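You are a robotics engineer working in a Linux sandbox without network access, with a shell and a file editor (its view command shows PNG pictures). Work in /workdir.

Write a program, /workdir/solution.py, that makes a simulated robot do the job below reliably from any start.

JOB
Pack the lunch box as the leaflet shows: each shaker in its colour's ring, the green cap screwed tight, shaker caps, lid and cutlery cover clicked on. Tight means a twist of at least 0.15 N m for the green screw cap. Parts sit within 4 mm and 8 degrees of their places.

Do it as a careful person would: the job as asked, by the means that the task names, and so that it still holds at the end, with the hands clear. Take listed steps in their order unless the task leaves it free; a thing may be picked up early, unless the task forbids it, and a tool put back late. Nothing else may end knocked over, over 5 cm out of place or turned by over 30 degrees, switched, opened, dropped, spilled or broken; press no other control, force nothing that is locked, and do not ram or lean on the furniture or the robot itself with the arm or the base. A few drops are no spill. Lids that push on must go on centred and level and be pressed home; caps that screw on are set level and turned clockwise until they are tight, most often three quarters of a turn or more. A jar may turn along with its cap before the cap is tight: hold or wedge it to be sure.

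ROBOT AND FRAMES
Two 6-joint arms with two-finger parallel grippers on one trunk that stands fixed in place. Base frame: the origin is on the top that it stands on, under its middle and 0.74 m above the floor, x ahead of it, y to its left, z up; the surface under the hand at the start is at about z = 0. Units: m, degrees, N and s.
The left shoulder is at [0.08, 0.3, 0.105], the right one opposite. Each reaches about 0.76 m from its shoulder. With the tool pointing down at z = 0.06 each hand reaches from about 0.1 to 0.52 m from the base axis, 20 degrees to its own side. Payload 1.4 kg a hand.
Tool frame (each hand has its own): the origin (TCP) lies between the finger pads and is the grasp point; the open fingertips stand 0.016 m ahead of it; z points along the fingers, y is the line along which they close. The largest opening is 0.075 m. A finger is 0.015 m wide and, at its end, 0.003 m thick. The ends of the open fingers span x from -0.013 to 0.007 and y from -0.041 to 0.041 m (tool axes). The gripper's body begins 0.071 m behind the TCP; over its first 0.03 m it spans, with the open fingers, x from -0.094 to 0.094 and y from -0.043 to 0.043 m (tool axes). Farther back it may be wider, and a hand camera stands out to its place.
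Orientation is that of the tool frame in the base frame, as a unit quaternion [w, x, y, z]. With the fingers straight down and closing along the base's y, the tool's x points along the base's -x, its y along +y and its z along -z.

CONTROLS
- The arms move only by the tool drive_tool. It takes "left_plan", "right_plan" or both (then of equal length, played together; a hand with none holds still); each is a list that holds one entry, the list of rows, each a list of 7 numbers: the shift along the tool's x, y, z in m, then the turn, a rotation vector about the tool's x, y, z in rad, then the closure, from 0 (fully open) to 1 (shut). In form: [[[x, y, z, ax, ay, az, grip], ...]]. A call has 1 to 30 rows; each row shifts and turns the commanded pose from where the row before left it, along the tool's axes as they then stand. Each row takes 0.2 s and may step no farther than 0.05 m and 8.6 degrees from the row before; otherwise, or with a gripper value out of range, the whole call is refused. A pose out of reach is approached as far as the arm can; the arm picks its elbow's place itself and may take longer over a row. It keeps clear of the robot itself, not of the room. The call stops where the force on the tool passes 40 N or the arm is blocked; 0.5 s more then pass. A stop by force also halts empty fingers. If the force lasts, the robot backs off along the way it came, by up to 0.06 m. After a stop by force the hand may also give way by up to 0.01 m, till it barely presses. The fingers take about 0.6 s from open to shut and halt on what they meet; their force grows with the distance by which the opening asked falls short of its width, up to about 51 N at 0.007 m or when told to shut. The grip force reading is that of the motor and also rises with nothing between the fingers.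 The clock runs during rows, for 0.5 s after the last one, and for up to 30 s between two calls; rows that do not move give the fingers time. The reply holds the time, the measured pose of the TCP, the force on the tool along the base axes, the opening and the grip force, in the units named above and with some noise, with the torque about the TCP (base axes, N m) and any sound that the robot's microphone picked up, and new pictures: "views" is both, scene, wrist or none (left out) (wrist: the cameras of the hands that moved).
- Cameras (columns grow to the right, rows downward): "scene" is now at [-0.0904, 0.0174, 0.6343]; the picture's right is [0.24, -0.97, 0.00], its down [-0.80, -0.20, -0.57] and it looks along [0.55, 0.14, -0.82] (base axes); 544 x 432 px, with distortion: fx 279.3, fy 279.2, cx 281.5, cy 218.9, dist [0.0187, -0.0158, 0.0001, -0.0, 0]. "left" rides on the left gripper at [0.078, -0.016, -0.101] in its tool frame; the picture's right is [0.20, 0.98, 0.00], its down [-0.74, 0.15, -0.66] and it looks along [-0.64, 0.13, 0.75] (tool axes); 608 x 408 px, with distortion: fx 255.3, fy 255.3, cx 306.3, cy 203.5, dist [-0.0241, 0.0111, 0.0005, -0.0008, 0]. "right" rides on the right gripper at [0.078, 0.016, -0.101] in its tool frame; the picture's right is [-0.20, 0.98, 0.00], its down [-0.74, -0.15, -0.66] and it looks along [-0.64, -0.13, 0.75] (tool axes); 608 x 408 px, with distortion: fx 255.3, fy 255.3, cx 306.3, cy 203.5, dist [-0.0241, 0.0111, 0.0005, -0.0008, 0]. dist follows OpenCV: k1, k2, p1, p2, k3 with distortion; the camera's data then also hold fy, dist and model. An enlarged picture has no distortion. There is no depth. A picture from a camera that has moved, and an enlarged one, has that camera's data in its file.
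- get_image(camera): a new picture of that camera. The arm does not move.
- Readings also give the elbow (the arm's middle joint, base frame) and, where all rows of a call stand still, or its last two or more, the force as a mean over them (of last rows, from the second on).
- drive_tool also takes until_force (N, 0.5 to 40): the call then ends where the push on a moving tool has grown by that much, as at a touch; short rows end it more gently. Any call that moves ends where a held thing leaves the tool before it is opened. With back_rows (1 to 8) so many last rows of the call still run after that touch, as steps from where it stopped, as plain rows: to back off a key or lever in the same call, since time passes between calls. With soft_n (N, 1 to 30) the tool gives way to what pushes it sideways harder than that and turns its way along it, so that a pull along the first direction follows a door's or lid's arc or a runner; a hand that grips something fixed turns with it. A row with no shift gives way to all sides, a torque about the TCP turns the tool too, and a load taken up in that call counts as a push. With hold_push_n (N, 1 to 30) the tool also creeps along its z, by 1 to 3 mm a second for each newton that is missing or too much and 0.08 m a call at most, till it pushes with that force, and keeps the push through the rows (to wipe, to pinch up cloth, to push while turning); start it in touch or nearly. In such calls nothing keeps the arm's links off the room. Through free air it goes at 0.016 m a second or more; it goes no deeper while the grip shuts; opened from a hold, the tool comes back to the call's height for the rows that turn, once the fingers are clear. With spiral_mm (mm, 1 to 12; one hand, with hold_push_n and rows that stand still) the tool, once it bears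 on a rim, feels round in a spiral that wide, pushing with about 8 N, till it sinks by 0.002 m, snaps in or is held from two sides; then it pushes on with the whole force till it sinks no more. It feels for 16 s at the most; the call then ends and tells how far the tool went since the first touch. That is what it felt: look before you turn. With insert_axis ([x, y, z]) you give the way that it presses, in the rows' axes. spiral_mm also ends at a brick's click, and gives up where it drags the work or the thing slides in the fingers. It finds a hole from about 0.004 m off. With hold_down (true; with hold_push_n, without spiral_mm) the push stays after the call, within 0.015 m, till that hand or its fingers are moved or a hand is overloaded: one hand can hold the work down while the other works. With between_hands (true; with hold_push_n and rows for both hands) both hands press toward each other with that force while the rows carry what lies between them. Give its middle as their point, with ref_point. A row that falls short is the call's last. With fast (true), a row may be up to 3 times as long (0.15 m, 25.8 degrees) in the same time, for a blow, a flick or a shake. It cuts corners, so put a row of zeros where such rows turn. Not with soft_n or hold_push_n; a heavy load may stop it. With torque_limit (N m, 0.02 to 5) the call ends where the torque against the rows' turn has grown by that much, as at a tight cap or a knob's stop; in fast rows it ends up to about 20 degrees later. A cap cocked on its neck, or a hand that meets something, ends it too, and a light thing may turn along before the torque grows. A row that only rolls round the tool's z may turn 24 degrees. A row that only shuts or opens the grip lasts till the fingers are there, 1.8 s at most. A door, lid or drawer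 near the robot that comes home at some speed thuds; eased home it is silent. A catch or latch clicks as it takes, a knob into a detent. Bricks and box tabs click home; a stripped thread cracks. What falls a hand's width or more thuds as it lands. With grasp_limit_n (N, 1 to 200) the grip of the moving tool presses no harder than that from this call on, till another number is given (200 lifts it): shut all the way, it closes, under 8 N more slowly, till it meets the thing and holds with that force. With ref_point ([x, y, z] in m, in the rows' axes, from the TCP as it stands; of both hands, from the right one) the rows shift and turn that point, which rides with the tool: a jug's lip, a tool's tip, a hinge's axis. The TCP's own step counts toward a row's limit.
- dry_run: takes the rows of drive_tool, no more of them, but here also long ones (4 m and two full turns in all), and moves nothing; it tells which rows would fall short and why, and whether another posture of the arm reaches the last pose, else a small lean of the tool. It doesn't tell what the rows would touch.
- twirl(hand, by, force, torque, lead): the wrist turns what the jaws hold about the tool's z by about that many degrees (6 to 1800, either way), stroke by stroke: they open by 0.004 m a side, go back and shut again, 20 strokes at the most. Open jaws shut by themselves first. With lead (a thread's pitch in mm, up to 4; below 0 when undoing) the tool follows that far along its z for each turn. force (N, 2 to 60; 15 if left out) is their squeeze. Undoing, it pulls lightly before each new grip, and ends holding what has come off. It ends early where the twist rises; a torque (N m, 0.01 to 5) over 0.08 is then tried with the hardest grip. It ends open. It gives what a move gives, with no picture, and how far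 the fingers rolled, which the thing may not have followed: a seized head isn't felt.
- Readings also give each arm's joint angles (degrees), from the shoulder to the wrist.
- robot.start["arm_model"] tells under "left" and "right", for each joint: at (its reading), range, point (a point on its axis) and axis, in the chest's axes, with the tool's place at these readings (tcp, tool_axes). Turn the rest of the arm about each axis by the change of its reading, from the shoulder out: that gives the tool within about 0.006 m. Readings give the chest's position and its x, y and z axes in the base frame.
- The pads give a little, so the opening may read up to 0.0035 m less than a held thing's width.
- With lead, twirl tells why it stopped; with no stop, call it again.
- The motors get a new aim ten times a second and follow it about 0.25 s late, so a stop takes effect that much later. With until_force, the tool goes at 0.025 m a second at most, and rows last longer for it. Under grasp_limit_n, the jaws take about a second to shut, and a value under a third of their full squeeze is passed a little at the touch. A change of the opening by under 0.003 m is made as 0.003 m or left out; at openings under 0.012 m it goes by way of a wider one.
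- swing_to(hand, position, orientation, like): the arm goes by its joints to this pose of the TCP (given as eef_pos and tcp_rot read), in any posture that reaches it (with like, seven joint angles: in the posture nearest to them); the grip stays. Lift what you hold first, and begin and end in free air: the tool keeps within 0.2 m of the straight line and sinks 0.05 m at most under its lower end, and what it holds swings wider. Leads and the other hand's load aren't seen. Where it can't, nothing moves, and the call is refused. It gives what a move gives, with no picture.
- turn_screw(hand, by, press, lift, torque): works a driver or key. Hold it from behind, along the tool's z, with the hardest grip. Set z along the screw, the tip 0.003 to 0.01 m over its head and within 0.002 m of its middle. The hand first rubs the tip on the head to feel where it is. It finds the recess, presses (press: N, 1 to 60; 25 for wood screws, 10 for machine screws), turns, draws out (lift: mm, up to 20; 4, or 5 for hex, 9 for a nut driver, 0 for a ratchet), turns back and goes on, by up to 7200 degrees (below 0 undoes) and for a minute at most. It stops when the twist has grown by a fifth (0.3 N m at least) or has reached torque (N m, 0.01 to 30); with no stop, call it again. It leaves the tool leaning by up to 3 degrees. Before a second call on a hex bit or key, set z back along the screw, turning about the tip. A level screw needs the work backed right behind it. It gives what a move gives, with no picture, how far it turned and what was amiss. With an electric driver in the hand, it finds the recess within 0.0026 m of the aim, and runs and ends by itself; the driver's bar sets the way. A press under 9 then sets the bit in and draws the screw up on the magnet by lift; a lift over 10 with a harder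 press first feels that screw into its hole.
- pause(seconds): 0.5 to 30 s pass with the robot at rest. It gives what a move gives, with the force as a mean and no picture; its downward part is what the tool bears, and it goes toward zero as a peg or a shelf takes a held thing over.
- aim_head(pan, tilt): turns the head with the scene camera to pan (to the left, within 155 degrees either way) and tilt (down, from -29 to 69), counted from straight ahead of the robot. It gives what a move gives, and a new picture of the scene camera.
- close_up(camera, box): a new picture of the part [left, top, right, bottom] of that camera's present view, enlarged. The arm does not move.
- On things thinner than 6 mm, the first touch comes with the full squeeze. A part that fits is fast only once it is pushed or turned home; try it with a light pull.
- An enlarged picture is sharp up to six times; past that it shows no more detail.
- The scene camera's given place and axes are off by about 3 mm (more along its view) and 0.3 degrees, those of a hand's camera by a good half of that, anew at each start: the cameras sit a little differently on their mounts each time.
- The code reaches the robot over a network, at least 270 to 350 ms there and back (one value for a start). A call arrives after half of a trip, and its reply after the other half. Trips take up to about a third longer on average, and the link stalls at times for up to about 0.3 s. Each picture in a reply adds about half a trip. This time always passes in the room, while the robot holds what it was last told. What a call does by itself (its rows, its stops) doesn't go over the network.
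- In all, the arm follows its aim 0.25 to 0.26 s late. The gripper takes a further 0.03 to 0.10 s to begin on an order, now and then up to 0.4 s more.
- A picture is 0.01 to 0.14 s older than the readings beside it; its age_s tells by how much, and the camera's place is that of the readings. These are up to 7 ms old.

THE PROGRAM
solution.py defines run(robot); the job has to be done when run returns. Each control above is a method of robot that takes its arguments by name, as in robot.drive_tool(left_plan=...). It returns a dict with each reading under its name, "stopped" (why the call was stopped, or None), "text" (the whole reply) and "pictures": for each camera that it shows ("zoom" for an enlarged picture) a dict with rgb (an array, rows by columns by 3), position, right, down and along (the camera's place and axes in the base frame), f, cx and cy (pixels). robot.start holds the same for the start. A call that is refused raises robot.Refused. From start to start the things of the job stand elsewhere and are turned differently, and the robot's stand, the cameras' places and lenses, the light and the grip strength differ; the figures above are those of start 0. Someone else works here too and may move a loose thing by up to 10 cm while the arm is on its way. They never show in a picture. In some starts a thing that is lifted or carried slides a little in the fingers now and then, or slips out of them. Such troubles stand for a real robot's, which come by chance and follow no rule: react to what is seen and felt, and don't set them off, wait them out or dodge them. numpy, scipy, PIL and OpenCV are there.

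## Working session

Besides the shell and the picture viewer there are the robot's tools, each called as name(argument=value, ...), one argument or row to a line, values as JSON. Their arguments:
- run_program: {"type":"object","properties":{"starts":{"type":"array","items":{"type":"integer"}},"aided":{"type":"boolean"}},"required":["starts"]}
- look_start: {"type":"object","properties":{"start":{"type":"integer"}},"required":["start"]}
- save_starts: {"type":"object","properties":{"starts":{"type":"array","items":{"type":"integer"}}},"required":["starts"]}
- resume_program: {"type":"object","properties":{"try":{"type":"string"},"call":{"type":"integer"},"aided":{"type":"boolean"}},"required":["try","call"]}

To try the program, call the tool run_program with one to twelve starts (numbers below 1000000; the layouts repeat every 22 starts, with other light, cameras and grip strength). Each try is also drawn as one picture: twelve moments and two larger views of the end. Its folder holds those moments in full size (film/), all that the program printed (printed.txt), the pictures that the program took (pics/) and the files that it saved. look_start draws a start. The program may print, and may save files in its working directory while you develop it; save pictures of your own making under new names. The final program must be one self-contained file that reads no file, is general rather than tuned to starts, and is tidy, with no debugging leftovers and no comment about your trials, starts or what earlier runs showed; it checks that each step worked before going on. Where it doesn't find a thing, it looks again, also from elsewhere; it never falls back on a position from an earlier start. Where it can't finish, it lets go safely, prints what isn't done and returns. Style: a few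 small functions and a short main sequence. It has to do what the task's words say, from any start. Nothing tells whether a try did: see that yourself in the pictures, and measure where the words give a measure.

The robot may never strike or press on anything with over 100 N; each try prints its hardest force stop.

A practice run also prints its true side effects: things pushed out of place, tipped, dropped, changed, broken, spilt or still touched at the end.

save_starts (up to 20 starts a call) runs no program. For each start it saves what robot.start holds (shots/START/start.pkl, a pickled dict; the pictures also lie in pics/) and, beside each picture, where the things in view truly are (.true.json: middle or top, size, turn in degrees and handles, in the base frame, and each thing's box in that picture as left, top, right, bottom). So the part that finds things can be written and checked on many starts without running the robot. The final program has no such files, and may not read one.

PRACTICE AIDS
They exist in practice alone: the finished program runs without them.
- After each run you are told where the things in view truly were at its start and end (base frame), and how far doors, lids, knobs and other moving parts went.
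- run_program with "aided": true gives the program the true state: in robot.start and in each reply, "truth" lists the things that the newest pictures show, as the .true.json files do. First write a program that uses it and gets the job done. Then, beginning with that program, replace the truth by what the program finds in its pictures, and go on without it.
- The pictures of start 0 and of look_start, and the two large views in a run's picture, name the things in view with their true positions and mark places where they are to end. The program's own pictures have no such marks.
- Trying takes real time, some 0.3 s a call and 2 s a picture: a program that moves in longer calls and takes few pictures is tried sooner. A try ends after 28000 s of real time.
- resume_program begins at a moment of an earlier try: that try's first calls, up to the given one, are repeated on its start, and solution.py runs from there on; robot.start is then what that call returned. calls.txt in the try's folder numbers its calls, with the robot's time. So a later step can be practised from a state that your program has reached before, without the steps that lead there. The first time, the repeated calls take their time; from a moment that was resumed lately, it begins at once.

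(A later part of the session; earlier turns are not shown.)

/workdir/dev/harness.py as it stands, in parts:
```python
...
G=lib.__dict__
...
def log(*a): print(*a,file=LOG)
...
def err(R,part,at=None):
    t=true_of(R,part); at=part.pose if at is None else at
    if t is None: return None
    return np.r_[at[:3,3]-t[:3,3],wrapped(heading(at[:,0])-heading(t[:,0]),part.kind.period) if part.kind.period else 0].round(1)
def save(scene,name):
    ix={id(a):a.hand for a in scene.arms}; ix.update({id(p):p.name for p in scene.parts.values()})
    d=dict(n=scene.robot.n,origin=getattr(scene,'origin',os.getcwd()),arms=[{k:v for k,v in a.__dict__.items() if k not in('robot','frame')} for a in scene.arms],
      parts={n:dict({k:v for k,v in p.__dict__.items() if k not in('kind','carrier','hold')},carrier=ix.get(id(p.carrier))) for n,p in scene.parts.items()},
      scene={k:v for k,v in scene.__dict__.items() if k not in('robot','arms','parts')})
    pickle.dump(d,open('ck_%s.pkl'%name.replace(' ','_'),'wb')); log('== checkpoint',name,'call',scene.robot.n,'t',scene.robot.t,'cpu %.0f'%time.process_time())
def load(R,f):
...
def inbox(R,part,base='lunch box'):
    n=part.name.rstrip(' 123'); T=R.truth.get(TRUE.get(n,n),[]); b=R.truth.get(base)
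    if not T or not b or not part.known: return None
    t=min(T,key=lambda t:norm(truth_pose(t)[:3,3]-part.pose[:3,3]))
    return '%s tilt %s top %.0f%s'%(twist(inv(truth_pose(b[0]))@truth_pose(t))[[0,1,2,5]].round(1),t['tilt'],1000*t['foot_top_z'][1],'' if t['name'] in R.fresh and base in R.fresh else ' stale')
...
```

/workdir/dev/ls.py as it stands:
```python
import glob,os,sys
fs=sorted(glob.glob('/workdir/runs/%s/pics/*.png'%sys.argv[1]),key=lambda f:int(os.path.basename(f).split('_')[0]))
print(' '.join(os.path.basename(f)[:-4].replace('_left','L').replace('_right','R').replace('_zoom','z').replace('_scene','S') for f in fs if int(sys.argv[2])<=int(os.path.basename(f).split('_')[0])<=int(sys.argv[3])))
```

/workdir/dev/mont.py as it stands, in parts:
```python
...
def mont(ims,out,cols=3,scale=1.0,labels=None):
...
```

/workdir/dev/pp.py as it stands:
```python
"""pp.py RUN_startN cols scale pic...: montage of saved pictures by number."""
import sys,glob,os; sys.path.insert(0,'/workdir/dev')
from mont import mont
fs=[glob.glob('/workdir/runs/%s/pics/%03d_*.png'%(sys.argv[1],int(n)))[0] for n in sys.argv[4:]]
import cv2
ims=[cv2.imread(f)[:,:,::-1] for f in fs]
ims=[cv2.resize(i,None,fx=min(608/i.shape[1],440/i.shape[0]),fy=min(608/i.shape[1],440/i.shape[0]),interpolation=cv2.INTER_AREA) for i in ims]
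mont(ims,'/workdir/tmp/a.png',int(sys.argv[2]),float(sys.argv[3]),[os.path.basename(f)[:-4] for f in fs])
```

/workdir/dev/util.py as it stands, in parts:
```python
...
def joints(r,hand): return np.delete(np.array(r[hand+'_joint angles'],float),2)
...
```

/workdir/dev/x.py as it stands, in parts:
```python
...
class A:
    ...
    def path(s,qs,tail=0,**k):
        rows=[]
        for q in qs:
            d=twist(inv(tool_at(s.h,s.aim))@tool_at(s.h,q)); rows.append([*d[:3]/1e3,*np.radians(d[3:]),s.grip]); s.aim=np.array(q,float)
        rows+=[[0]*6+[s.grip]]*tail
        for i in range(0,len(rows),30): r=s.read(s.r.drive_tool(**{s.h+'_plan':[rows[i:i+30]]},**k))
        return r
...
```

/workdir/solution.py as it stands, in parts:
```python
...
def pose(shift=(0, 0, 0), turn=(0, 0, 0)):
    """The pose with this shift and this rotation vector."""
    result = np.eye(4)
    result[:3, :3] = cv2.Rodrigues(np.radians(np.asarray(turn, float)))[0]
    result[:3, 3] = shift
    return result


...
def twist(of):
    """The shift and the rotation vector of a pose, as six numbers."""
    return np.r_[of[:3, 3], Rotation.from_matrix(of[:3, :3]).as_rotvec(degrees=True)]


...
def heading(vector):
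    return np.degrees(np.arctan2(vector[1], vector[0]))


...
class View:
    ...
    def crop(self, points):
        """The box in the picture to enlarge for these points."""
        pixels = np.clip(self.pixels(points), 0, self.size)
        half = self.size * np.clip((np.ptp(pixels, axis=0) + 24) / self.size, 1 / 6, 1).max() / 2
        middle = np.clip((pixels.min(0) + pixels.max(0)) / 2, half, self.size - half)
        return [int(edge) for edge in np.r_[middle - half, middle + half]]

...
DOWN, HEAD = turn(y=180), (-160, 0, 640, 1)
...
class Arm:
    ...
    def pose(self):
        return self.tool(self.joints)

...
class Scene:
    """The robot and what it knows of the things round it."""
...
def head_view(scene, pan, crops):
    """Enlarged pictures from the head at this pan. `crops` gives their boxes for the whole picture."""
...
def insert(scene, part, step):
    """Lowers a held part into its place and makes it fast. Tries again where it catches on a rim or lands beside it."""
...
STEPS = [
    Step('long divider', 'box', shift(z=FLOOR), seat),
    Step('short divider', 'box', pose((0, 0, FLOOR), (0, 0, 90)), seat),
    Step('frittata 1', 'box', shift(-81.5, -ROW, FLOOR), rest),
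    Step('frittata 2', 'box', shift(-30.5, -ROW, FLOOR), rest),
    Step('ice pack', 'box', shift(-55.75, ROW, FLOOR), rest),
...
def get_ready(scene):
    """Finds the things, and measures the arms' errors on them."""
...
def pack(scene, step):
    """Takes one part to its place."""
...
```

```bash
cd /workdir; python3 dev/pp.py 057_start349 3 1 119 132 136 137 169 174 175 243 244; cp tmp/a.png tmp/b.png; python3 dev/pp.py 057_start352 3 1 116 129 133 134 167 171 172 241 242; sed -n 100,150p runs/057_start349/calls.txt | tr '\n' ';'; cat src/g_arm.py | sed -n 60,260p
```

```text
100 277.8 s drive_tool;101 279.6 s drive_tool;102 281.0 s drive_tool;103 282.7 s drive_tool;104 283.0 s close_up;105 285.8 s drive_tool;106 292.7 s drive_tool;107 294.5 s drive_tool;108 294.8 s get_image;109 295.4 s close_up;110 299.0 s drive_tool;111 300.4 s drive_tool;112 302.8 s drive_tool;113 304.6 s drive_tool;114 307.5 s drive_tool;115 308.9 s drive_tool;116 310.9 s drive_tool;117 313.7 s drive_tool;118 320.5 s drive_tool;119 321.9 s drive_tool;120 325.1 s drive_tool;121 326.9 s drive_tool;122 328.8 s drive_tool;123 330.6 s drive_tool;124 332.4 s drive_tool;125 334.2 s drive_tool;126 335.2 s drive_tool;127 336.6 s drive_tool;128 338.2 s drive_tool;129 339.6 s drive_tool;130 341.4 s drive_tool;131 343.2 s drive_tool;132 345.1 s drive_tool;133 346.5 s drive_tool;134 348.9 s drive_tool;135 350.5 s drive_tool;136 352.3 s drive_tool;137 353.9 s drive_tool;138 354.2 s close_up;139 356.9 s drive_tool;140 363.8 s drive_tool;141 365.6 s drive_tool;142 365.9 s get_image;143 366.4 s close_up;144 370.1 s drive_tool;145 372.5 s drive_tool;146 373.9 s drive_tool;147 376.3 s drive_tool;148 378.1 s drive_tool;149 379.5 s drive_tool;150 381.1 s drive_tool;    def solve(self, tool):
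        """The joint readings at which the tool truly has this pose."""
        joints = joints_for(self.hand, pose(-self.errors[:3]) @ tool @ pose(-self.errors[11:14], -self.errors[14:]))
        return joints - joint_errors(self.errors, joints - self.errors[3:9])

    def bodies(self):
        limbs = links(self.hand, self.joints + joint_errors(self.errors, self.joints))
        return hand_bodies(self.pose, self.opening) + [(solids, pose(self.errors[:3]) @ at) for solids, at in zip(LIMBS, limbs)]

    def regain(self):
        """Makes the commanded pose known again. It drifts with time, and jumps when either arm is stopped."""
        self.sense, self.sag, self.push = np.zeros(6), np.zeros(6), 0
        for rise in (0, 8, 20):
            aim = np.clip(joints_for(self.hand, shift(z=rise) @ tool_at(self.hand, self.joints)), LOWEST, HIGHEST)
            tool = tool_at(self.hand, aim)
            tool[:3, 3] = tool[:3, 3].round(1)
            orientation = np.roll(Rotation.from_matrix(tool[:3, :3]).as_quat(), 1)
            try:
                self.read(self.robot.swing_to(hand=self.hand, position=list(tool[:3, 3] / 1000), orientation=list(orientation)))
            except self.robot.Refused:
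                continue
            self.aim, self.goal, self.sent = aim, aim, tool
            return
        self.aim, self.goal, self.sent = self.joints, self.joints, tool_at(self.hand, self.joints)

    def _rows(self, aim):
        """The fewest rows that take the command to these joint angles. The robot takes rows to four decimals."""
        aim = np.clip(aim, LOWEST - (0, 0, 1.5, 0, 0, 0), HIGHEST)
        for count in range(int(abs(aim - self.aim).max() / 12) + 1, 200):
            sent, rows = self.sent, []
            for joints in np.linspace(self.aim, aim, count + 1)[1:]:
                rows.append((twist(inv(sent) @ tool_at(self.hand, joints)) * ROW_UNITS).round(4))
                sent = sent @ pose(*np.split(rows[-1] / ROW_UNITS, 2))
            if (norm(np.reshape(rows / ROW_UNITS, (-1, 2, 3)), axis=2) < (45, 8.4)).all():
                break
        self.aim, self.sent = aim, sent
        return [[*row, self.closure] for row in rows]

    def command(self, aims):
        """Sends the command through these joint angles, and lets the arm come to rest unless it pushes.

        When a light grip settles, the robot takes that for a loss and stops; then the move is taken up again."""
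        rows = [row for aim in [*aims, *[aims[-1]] * (0 if self.push else 2)] for row in self._rows(aim)]
        for first in range(0, len(rows), 30):
            reply = self.robot.drive_tool(**{self.hand + '_plan': [rows[first:first + 30]]}, grasp_limit_n=self.squeeze)
            self.read(reply)
            if 'out of reach' in reply['text'] and 'at its end' not in reply['text']:
                self.refused.append(self.joints)
            if reply['stopped'] or 'out of reach' in reply['text']:
                meant = self.goal, self.sense, self.sag, self.push
                self.regain()
                if self.squeeze < LIGHT and self.clench > 0.7 and 'left the tool' in str(reply['stopped']):
                    self.goal, self.sense, self.sag, self.push = meant
                    return self.command(aims[norm(np.subtract(aims, self.joints), axis=1).argmin():])
                raise Trouble(f'the {self.hand} arm was stopped: {reply["stopped"] or "out of reach"}')

    def lead(self, joints, force):
        """How far the command has to lead the soft joints for the tool to push straight down."""
        heights = np.array([tool_at(self.hand, joints + step)[2, 3] for step in np.r_[np.zeros((1, 6)), 0.01 * np.eye(6)]])
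        return -force * np.degrees(heights[1:] - heights[0]) / 10 / STIFFNESS

    def follow(self, path):
        """Takes the joints along a path. The command leads each joint by what its friction holds it back."""
        if self.aim is None:
            self.regain()
        aims = []
        for joints in path:
            moved = joints - self.goal
            self.sense, self.goal = np.where(abs(moved) > 0.03, np.sign(moved), self.sense), joints
            lag = np.where(self.sense > 0, self.lag[1], self.lag[-1]) + (0, 0.055 * abs(burden(joints)[1]), 0, 0, 0, 0)
            aims.append(joints + self.sense * lag + self.sag + (self.push and self.lead(joints, self.push)))
        self.command(aims)

    def land(self, tool, within, path, onward):
        """Brings the tool to a pose, each joint the way that it will go on, and again while it is off. Learns friction."""
        joints, self.sag = self.solve(tool), np.zeros(6)
        sense = np.where(self.solve(shift(*onward) @ tool) - joints < -0.1, -1, 1)
        for _ in range(6):
            self.follow([*path, *(joints - sense * back for back in (1.5, 1.5, 0.9, 0.5, 0.2, 0))])
            slight = np.clip(joints - self.joints, -0.3, 0.3)
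            for way, lag in self.lag.items():
                self.lag[way] = np.clip(lag + 0.3 * (sense == way) * way * slight, LAG - 0.35, LAG + 0.35)
            if norm((self.pose - tool)[:3, 3] * (1, 1, 0.3)) < within:
                break
            path, self.sag = (), self.sag + 0.7 * np.clip(joints - self.joints - slight, -1.5, 1.5)

    def line(self, start, end, step):
        """The joint angles along a straight line between two poses of the tool."""
        way = twist(inv(start) @ end)
        shares = np.linspace(0, 1, int(max(norm(way[:3]), 1.5 * norm(way[3:])) / step) + 2)[1:]
        return [self.solve(start @ pose(share * way[:3], share * way[3:])) for share in shares]

    def slide(self, tool, step=8):
        self.follow(self.line(self.tool(self.goal), tool, step))

    def settle(self, tool, soft=False):
        """Lowers the tool onto a pose, by short stages that make up for the joints' lag, or till it meets something.
        Gives how far it is left above the pose."""
        start = self.tool(self.goal)[2, 3] - tool[2, 3]
        for up in [up for up in (20, 16, 12, 8, 4) if up < start - 1] + [0, 0, 0]:
            turning_back = self.sense * (self.solve(shift(z=up) @ tool) - self.goal) < -0.03
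            self.sag = self.sag * ~turning_back
            self.slide(shift(z=up) @ tool, 8 if up == 20 else 2)
            short = self.pose[2, 3] - tool[2, 3]
            if self.load > (3.5 if soft else 4.5) and short > up + 1 or not up and short < 0.7:
                break
            self.sag = self.sag + 0.7 * np.clip(self.goal - self.joints, -1, 1)
        note('    settle', up, round(self.load, 1), twist(inv(tool) @ self.pose)[:3].round(1))
        return short

    def feel(self):
        """Feels round for the hole that a held thing stands beside, and pushes it in."""
        rows = [[[0, 0, 0, 0, 0, 0, self.closure]] * 3]
        self.read(self.robot.drive_tool(**{self.hand + '_plan': rows}, grasp_limit_n=self.squeeze, hold_push_n=10,
                                        spiral_mm=5, insert_axis=list(-self.pose[2, :3])))
        self.regain()

    def press(self, force):
        self.push = force
        self.follow([self.goal])

    def relax(self):
        """Takes all load off what the tool touches."""
        self.sense, self.sag, self.push, self.goal = np.zeros(6), np.zeros(6), 0, self.joints
        self.follow([self.goal])

    def grip(self, opening, force=200):
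        """Moves the fingers. The jolt of that can make the robot stop; then they are told once more."""
        self.closure, self.squeeze = float(np.clip(1 - opening / WIDEST, 0, 1)), force
        try:
            self.command([self.aim])
        except Trouble:
            self.command([self.aim])

    def look(self, points=None):
        """A picture from the hand's camera: all of it, or enlarged to show some points."""
        if points is None:
            view = View(self.robot.get_image(camera=self.hand)['pictures'][self.hand])
        else:
            self.frame.pose = self.camera(self.joints, self.errors)
            view = View(self.robot.close_up(camera=self.hand, box=self.frame.crop(points))['pictures']['zoom'])
        self.joints = view.joints = joints_for(self.hand, view.pose @ inv(self.stated_mount))
        view.opening = self.opening
        return self.place(view)

    def place(self, view):
        """Gives a view of this arm its true pose, and the hand as a screen."""
        view.pose = self.camera(view.joints, self.errors)
        view.screens = hand_bodies(self.tool(view.joints), view.opening)
        return view
```

View /workdir/tmp/b.png

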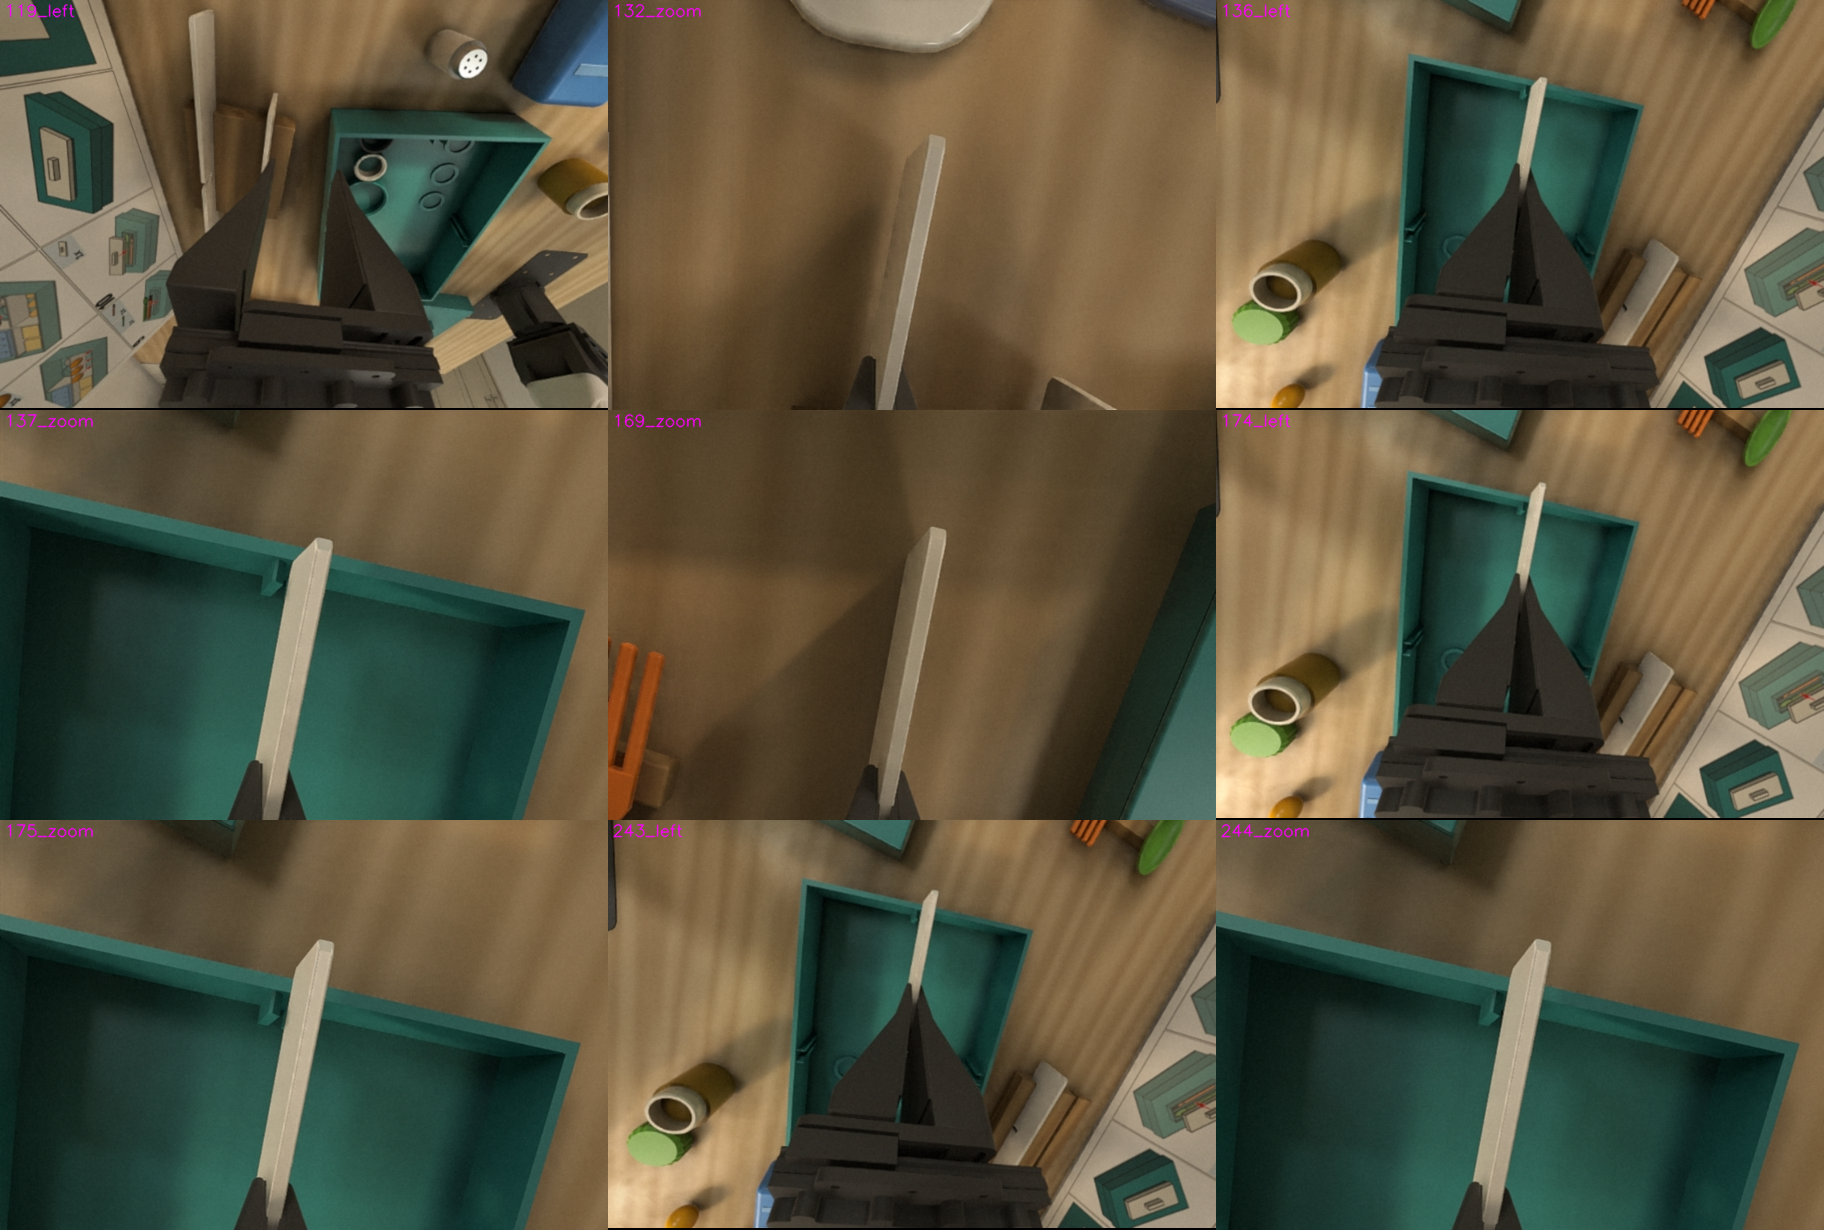

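```bash
cd /workdir; cat > dev/div.py <<'E'
"""Practice only: the long divider alone, with logs and looks from the head where it is held up."""
import sys; sys.path.insert(0,'/workdir/dev')
from harness import *
@main
def run(R):
    R.cap=175
    scene=R.scene=Scene(R); G['STEPS'][:]=STEPS[:1]+[s for s in STEPS[1:] if s.base=='box']; _lower=G['lower']
    def lower(part,tools):
        ok=_lower(part,tools); box=scene['box']
        v,=head_view(scene,heading(box.pose[:,3]-HEAD),lambda whole:[whole.crop(box.hem)])
        log('  LOWERED',ok,inbox(R,part),'thinks',twist(inv(box.pose)@part.pose).round(1),'box err',err(R,box),part.carrier.hand,part.hold.tilt,part.carrier.joints.round())
        return ok
    G['lower']=lower
    get_ready(scene); save(scene,'calibrated')
    pack(scene,STEPS[0]); log('DONE')
E
cp dev/div.py solution.py
```

```text
(no output)
```

run_program(
  starts=[349,352],
  aided=true,
)

```text
start 349: the program ran to its end; ended at 436 s after 175 calls; force stops 0; side effects: lb long is still touched; picture: runs/058_start349/film.png
truly, at the start (base frame, m): lunch box middle [0.31, 0.164, 0.021], turned -84.0 degrees; long divider middle [0.487, 0.118, 0.024], turned -94.0 degrees; short divider middle [0.443, 0.121, 0.024], turned -94.0 degrees; ice pack middle [0.251, -0.02, 0.018], turned -86.0 degrees; frittata square middle [0.444, -0.24, 0.015], turned -13.0 degrees; frittata square middle [0.418, -0.133, 0.021], turned -24.0 degrees; orange tomato middle [0.212, -0.101, 0.012], turned -89.0 degrees; orange tomato middle [0.616, -0.157, 0.012], turned 74.0 degrees; orange tomato middle [0.157, -0.056, 0.012], turned 95.0 degrees; dressing pot middle [0.165, 0.094, 0.022], turned -169.0 degrees; salt shaker middle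 [0.33, 0.009, 0.022], turned -83.0 degrees; pepper shaker middle [0.188, -0.269, 0.022], turned 17.0 degrees; travel fork middle [0.402, 0.424, 0.016], turned -98.0 degrees; travel spoon middle [0.455, 0.417, 0.016], turned -98.0 degrees; green screw cap middle [0.132, 0.028, 0.008], turned 17.0 degrees; white shaker cap middle [0.277, -0.109, 0.006], turned 126.0 degrees
truly, at the end (base frame, m): lunch box middle [0.31, 0.165, 0.021], turned -84.0 degrees; long divider middle [0.335, 0.437, 0.024], turned -90.0 degrees; short divider middle [0.442, 0.121, 0.024], turned -94.0 degrees; ice pack middle [0.251, -0.02, 0.018], turned -86.0 degrees; frittata square middle [0.444, -0.24, 0.015], turned -13.0 degrees; frittata square middle [0.418, -0.133, 0.021], turned -24.0 degrees; orange tomato middle [0.212, -0.101, 0.012], turned -89.0 degrees; orange tomato middle [0.616, -0.157, 0.012], turned 74.0 degrees; orange tomato middle [0.157, -0.056, 0.012], turned 95.0 degrees; dressing pot middle [0.165, 0.094, 0.022], turned -169.0 degrees; salt shaker middle [0.33, 0.009, 0.022], turned -83.0 degrees; pepper shaker middle [0.188, -0.269, 0.022], turned 17.0 degrees; travel fork middle [0.402, 0.424, 0.016], turned -98.0 degrees; travel spoon middle [0.455, 0.417, 0.016], turned -98.0 degrees; green screw cap middle [0.132, 0.028, 0.008], turned 17.0 degrees; white shaker cap middle [0.277, -0.109, 0.006], turned 126.0 degrees
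y", line 419, in regrip
    arm.press(8)
    ~~~~~~~~~^^^
  File "/workdir/src/g_arm.py", line 179, in press
    self.follow([self.goal])
    ~~~~~~~~~~~^^^^^^^^^^^^^
  File "/workdir/src/g_arm.py", line 131, in follow
    self.command(aims)
    ~~~~~~~~~~~~^^^^^^
  File "/workdir/src/g_arm.py", line 104, in command
    reply = self.robot.drive_tool(**{self.hand + '_plan': [rows[first:first + 30]]}, grasp_limit_n=self.squeeze)
  File "/workdir/dev/harness.py", line 26, in f
    if s.n>s.cap: raise KeyboardInterrupt('cap')
                  ^^^^^^^^^^^^^^^^^^^^^^^^^^^^^^
KeyboardInterrupt: cap

calls 176 t 435.7 cpu 27 MB 278

start 352: the program ran to its end; ended at 383 s after 153 calls; force stops 0; side effects: none; picture: runs/058_start352/film.png
truly, at the start (base frame, m): lunch box middle [0.305, 0.249, 0.021], turned -97.0 degrees; long divider middle [0.486, 0.246, 0.024], turned -85.0 degrees; short divider middle [0.442, 0.242, 0.024], turned -85.0 degrees; ice pack middle [0.428, -0.124, 0.018], turned -92.0 degrees; frittata square middle [0.173, 0.139, 0.015], turned 85.0 degrees; frittata square middle [0.542, -0.154, 0.015], turned -13.0 degrees; orange tomato middle [0.558, -0.073, 0.012], turned -99.0 degrees; orange tomato middle [0.595, -0.019, 0.012], turned -143.0 degrees; orange tomato middle [0.414, 0.068, 0.018], turned 116.0 degrees; dressing pot middle [0.128, -0.135, 0.022], turned -170.0 degrees; salt shaker middle [0.121, 0.18, 0.022], turned -119.0 degrees; pepper shaker middle [0.278, 0.008, 0.022], turned 177.0 degrees; travel fork middle [0.421, 0.471, 0.016], turned -118.0 degrees; travel spoon middle [0.468, 0.446, 0.016], turned -118.0 degrees; green screw cap middle [0.248, -0.052, 0.008], turned 171.0 degrees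; white shaker cap middle [0.099, 0.098, 0.006], turned -153.0 degrees
truly, at the end (base frame, m): lunch box middle [0.303, 0.247, 0.021], turned -98.0 degrees; long divider middle [0.303, 0.246, 0.022], turned 82.0 degrees; short divider middle [0.441, 0.242, 0.024], turned -84.0 degrees; ice pack middle [0.428, -0.124, 0.018], turned -92.0 degrees; frittata square middle [0.173, 0.139, 0.015], turned 85.0 degrees; frittata square middle [0.542, -0.154, 0.015], turned -13.0 degrees; orange tomato middle [0.558, -0.073, 0.012], turned -99.0 degrees; orange tomato middle [0.595, -0.019, 0.012], turned -143.0 degrees; orange tomato middle [0.414, 0.068, 0.018], turned 116.0 degrees; dressing pot middle [0.128, -0.135, 0.022], turned -170.0 degrees; salt shaker middle [0.121, 0.18, 0.022], turned -119.0 degrees; pepper shaker middle [0.278, 0.008, 0.022], turned 177.0 degrees; travel fork middle [0.421, 0.471, 0.016], turned -118.0 degrees; travel spoon middle [0.468, 0.446, 0.016], turned -118.0 degrees; green screw cap middle [0.248, -0.052, 0.008], turned 171.0 degrees; white shaker cap middle [0.099, 0.098, 0.006], turned -153.0 degrees
calls 153 t 382.4 cpu 23 MB 276
```

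```bash
cd /workdir; cp tmp/solution_057.py solution.py; for s in 349 352; do echo == $s; grep -v "^ *File\|^ *\^\|^ *~" runs/058_start$s/log.txt | cut -c1-200 | head -60; done
```

```text
== 349
left fingers 0.56 [-1.4 -0.6  0.2]
left 98 0 [-4.32  4.85 -0.63 -0.25  0.33 -0.19 -2.26 -1.21  2.66 -0.01  0.18 -0.52  1.53 -1.97  0.11 -0.01 -0.05]
left 98 0 [-4.26  4.87  0.06 -0.24  0.41 -0.06 -2.37 -1.2   2.67 -0.01  0.21 -0.48  1.54 -2.04  0.11  0.01 -0.05]
right fingers 0.56 [-1.4 -0.2  3. ]
right 88 0 [ 0.88  1.52  0.24 -0.16  0.1  -0.39 -1.26  1.28  1.13  0.07  0.22 -0.53  1.   -0.73  0.13 -0.05 -0.01]
right 100 0 [ 1.2   0.94 -0.07 -0.05  0.19 -0.32 -1.27  1.26  1.14  0.05  0.18 -0.43  0.96 -1.15  0.08 -0.03 -0.01]
== checkpoint calibrated call 87 t 235.3 cpu 23
plan long divider 3.8 ('left', -24.0) None 3.5 0.2
  blur long divider 1.22
  side view 1.01 [  0. -70.  15.  -0.  24.  -0.]
  locate long divider 0.93 225 [ 0.8 -0.8 -0.2  0.1 -0.  -0.1]
    settle 0 1.3 [-0.7  0.7  1.3]
  grasp long divider [-0.6  0.6  1.1 -0.  -0.2 -0.2] opening 2.3 3 52.6
  along long divider 0.37 216 8.14 -0.49 [ 8.1 -0.6  0.  -0.1  0.  -0. ] [np.float64(0.37), np.float64(0.31), np.float64(0.33), np.float64(0.29), np.float64(0.18)]
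  blur box 0.79
  locate box 0.93 382 [-4.   0.5  0.7 -0.2 -0.   0.3]
  along long divider 0.98 251 1.66 -0.61 [ 1.7 -1.2  0.  -0.2  0.  -0.2] [np.float64(0.98)]
  regrip [340. 440.   0.   0.  -0.  90.]
    settle 0 6.2 [ 1.6 -0.3 -4.1]
    settle 4 8.4 [  5.2  -1.2 -11.8]
  table 0.4
    settle 0 0.6 [ 0.4 -0.  -0.2]
  along long divider 0.99 256 -1.34 -0.73 [-1.3 -1.   0.  -0.3  0.  -0. ] [np.float64(0.99)]
  blur box 0.79
  locate box 0.93 365 [ 0.  -0.1  0.2 -0.1  0.   0.1]
  along long divider 0.98 257 -0.02 -0.05 [-0.  -0.2 -0.   0.2  0.  -0.2] [np.float64(0.98)]
    at [-0.1  0.5 -0.6  0.1 -0.   0.2]
    at [-1.5 -0.8 -9.1 -0.8 -0.8 -0.1]
    at [ -2.8  -1.5 -11.9  -0.7  -0.8   0.3]
  LOWERED False [  -2.2   -1.8   41.  -180. ] tilt 1 top 80 thinks [-0.2 -1.6 43.2  0.5 -1.4 -0.5] box err [7.1 2.9 0.8 0.3] left -24 [ 35.  17. 104.  77. 108. -49.]
  caught [-0.2 -1.6 39.6  0.5 -1.4 -0.5]
  regrip [340. 440.   0.   0.  -0.  90.]
    settle 4 5.9 [ 3.8  0.9 -7.4]
    settle 8 5.8 [  5.7  -0.1 -11.8]
  table 0.6
    settle 0 1.0 [-0.4 -0.3 -0.7]
  along long divider 0.99 262 -1.2 -1.02 [-1.2 -0.7 -0.  -0.  -0.   0.2] [np.float64(0.99)]
  blur box 0.79
  locate box 0.92 369 [-0.8 -0.6 -0.  -0.1  0.  -0.4]
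  along long divider 0.94 265 -0.75 0.61 [-0.8 -0.6  0.  -0.1 -0.  -0.6] [np.float64(0.94)]
  regrip [340. 440.   0.   0.  -0.  90.]
    settle 16 5.1 [  7.5   0.9 -16.4]
Traceback (most recent call last):
KeyboardInterrupt: cap
== 352
left fingers 0.52 [-1.   0.3  0.3]
left 75 0 [-18.35   2.11   7.35  -0.26   1.43  -0.6   -3.28  -0.77  -1.33  -0.02  -0.1   -0.45   0.28   1.38  -0.54  -0.33   0.  ]
left 84 0 [-18.16   1.43  -2.28  -0.22  -0.17  -1.5   -2.53  -0.66  -1.19   0.05   0.17  -0.37   0.43  -0.31  -0.42  -0.3   -0.  ]
right fingers 0.57 [2. 1. 0.]
right 64 0 [-1.58 -5.25 -0.94 -0.45 -0.15 -0.01 -0.73 -0.67  5.42  0.05  0.22  0.28  0.7  -0.14  0.07 -0.01  0.02]
right 64 0 [-1.53 -5.35 -0.85 -0.44 -0.23  0.03 -0.78 -0.68  5.42  0.05  0.22  0.26  0.66  0.03  0.06 -0.04  0.02]
== checkpoint calibrated call 85 t 235.5 cpu 21
plan long divider 3.5 ('left', -12.0) None 3.2 0.3
  blur long divider 0.56
  locate long divider 0.83 306 [-0.2  1.3 -0.5 -0.1  0.  -0.1]
    settle 0 0.8 [-0.3  0.2  0.3]
  grasp long divider [-0.5 -0.1  0.1  0.1 -0.1 -0.3] opening 2.2 3 50.9
  along long divider 0.99 273 1.51 -0.23 [ 1.5 -0.5  0.  -0.2  0.  -0.1] [np.float64(0.99)]
  blur box 0.71
  locate box 0.95 449 [-5.6  0.1  0.8 -0.   0.1 -0. ]
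  along long divider 0.87 278 -1.35 0.06 [-1.4 -0.2 -0.   0.1  0.  -0.2] [np.float64(0.87)]
    at [ 0.6 -0.8  0.8  0.1  0.2  0.2]
    at [-2.2 -0.4 -5.4  0.1  0.2 -0. ]
    at [-7.3  0.7 -3.5 -0.2 -2.   0.9]
    at [ -0.7   1.2 -11.6  -0.6  -0.3   0.3]
  LOWERED False [  0.   0.  17. 180.] tilt 5 top 72 thinks [ 0.3  1.2 21.1  0.6 -0.3 -0.4] box err [-1.5  3.2  1.  -0.4] left -12 [ 15.   3. 122.  61. 103. -81.]
  caught [ 0.3  1.2 17.5  0.6 -0.3 -0.4]
  regrip [ 140.    0.    0.   -0.   -0. -120.]
    settle 8 6.8 [  5.4   0.4 -13.7]
    settle 16 5.3 [  4.7  -0.4 -16.4]
  table 4.6
    settle 0 1.1 [-0.8 -0.5 -0.6]
  along long divider 0.96 264 2.38 -1.48 [ 2.4 -0.7 -0.   0.1 -0.   0.4] [np.float64(0.96)]
  blur box 0.71
  locate box 0.92 399 [ 6.9 -1.5  0.  -0.1 -0.1 -0.6]
  along long divider 0.9 267 -0.73 0.08 [-0.7 -0.1 -0.   0.1  0.  -0.1] [np.float64(0.9)]
    at [ 0.7 -0.6  0.5 -0.  -0.1  0.1]
    at [-2.1  0.2 -0.1 -0.3 -0.4  0.4]
    at [-5.7  1.4  0.4 -0.3 -1.7  0.2]
    at [-1.1  1.2  0.3 -0.2 -0.2  0.1]
    settle 0 1.2 [1.2 0.7 0.2]
  LOWERED True [  1.    0.1   4.  180. ] tilt 0 top 42 thinks [-1.5  0.8  3.   0.2  0.6  0. ] box err [-1.9 -1.5  1.   0. ] left -12 [ 17.   4. 124.  58. 103. -80.]
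  down [-1.5  0.8 -0.6  0.2  0.6  0. ] [-1.5  0.8 -0.6]
  blur long divider 1.49
  side view 0.76 [ 0.  0. 15. -5. 12. 40.]
  locate box 0.89 738 [-3.2 -0.6 -0.2  0.  -0.  -0.2]
  verify long divider 0.98 314 [-0.5 -0.2 -0.   0.2 -0.  -0. ] [-0.5 -0.2]
DONE
```

```bash
cd /workdir; python3 dev/ls.py 058_start349 100 220; python3 dev/ls.py 058_start352 100 220; ls runs/058_start349/fits | tail -42 | tr '\n' ' '
```

```text
101R 103R 107R 109R 112R 118L 131z 135L 136z 162z 167L 168z 173S 174z 199z 203L 204z
101R 104R 106R 108R 114L 126z 131L 132z 140S 141z 162z 165L 166z 177S 178z 183L
092_1_box.jpg 092_2_salt_shaker.jpg 092_3_long_divider.jpg 103_0_long_divider.jpg 103_1_long_divider.jpg 103_2_long_divider.jpg 103_3_long_divider.jpg 103_4_long_divider.jpg 103_5_long_divider.jpg 103_6_long_divider.jpg 103_7_long_divider.jpg 103_8_long_divider.jpg 103_9_long_divider.jpg 107_0_box.jpg 107_9_pot.jpg 108_1_long_divider.jpg 108_2_long_divider.jpg 108_3_long_divider.jpg 131_4_long_divider.jpg 131_5_long_divider.jpg 131_6_long_divider.jpg 135_7_pot.jpg 135_8_box.jpg 136_0_long_divider.jpg 136_1_long_divider.jpg 136_9_long_divider.jpg 165_2_long_divider.jpg 165_3_long_divider.jpg 165_4_long_divider.jpg 169_5_pot.jpg 169_6_box.jpg 170_7_long_divider.jpg 170_8_long_divider.jpg 170_9_long_divider.jpg 
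```

```bash
cd /workdir; python3 - <<'E'
import cv2,numpy as np,sys
sys.path.insert(0,'dev')
from mont import mont
fs=['runs/058_start349/pics/174_zoom.png','runs/058_start352/pics/141_zoom.png','runs/058_start349/fits/135_8_box.jpg','runs/058_start349/fits/136_1_long_divider.jpg']
ims=[cv2.imread(f)[:,:,::-1] for f in fs]
ims=[cv2.resize(i,None,fx=min(950/i.shape[1],750/i.shape[0]),fy=min(950/i.shape[1],750/i.shape[0]),interpolation=cv2.INTER_CUBIC) for i in ims]
mont(ims,'tmp/a.png',2,1.0,[f[5:] for f in fs])
import pickle
for s in (349,352):
  L=pickle.load(open('runs/058_start%d/log.pkl'%s,'rb'))
  for n,name,k,r in L:
    if name=='close_up' and k['camera']=='scene' and n>100: print(s,n,[t for t in r['truth'] if t['name'] in('lunch box','long divider')])
E
```

```text
349 142 [{'name': 'lunch box', 'centre': [0.31, 0.165, 0.021], 'size': [0.226, 0.146, 0.042], 'yaw': -84.0, 'tilt': 0, 'foot_top_z': [0.0, 0.042]}, {'name': 'long divider', 'centre': [0.308, 0.167, 0.061], 'size': [0.219, 0.003, 0.036], 'yaw': 96.0, 'tilt': 1, 'foot_top_z': [0.041, 0.08]}]
352 114 [{'name': 'lunch box', 'centre': [0.305, 0.249, 0.021], 'size': [0.226, 0.146, 0.042], 'yaw': -97.0, 'tilt': 0, 'foot_top_z': [0.0, 0.042]}, {'name': 'long divider', 'centre': [0.305, 0.249, 0.044], 'size': [0.219, 0.003, 0.036], 'yaw': 83.0, 'tilt': 5, 'foot_top_z': [0.017, 0.072]}]
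352 148 [{'name': 'lunch box', 'centre': [0.303, 0.247, 0.021], 'size': [0.226, 0.146, 0.042], 'yaw': -98.0, 'tilt': 0, 'foot_top_z': [0.0, 0.042]}, {'name': 'long divider', 'centre': [0.303, 0.246, 0.023], 'size': [0.219, 0.003, 0.036], 'yaw': 82.0, 'tilt': 0, 'foot_top_z': [0.004, 0.042]}]
```

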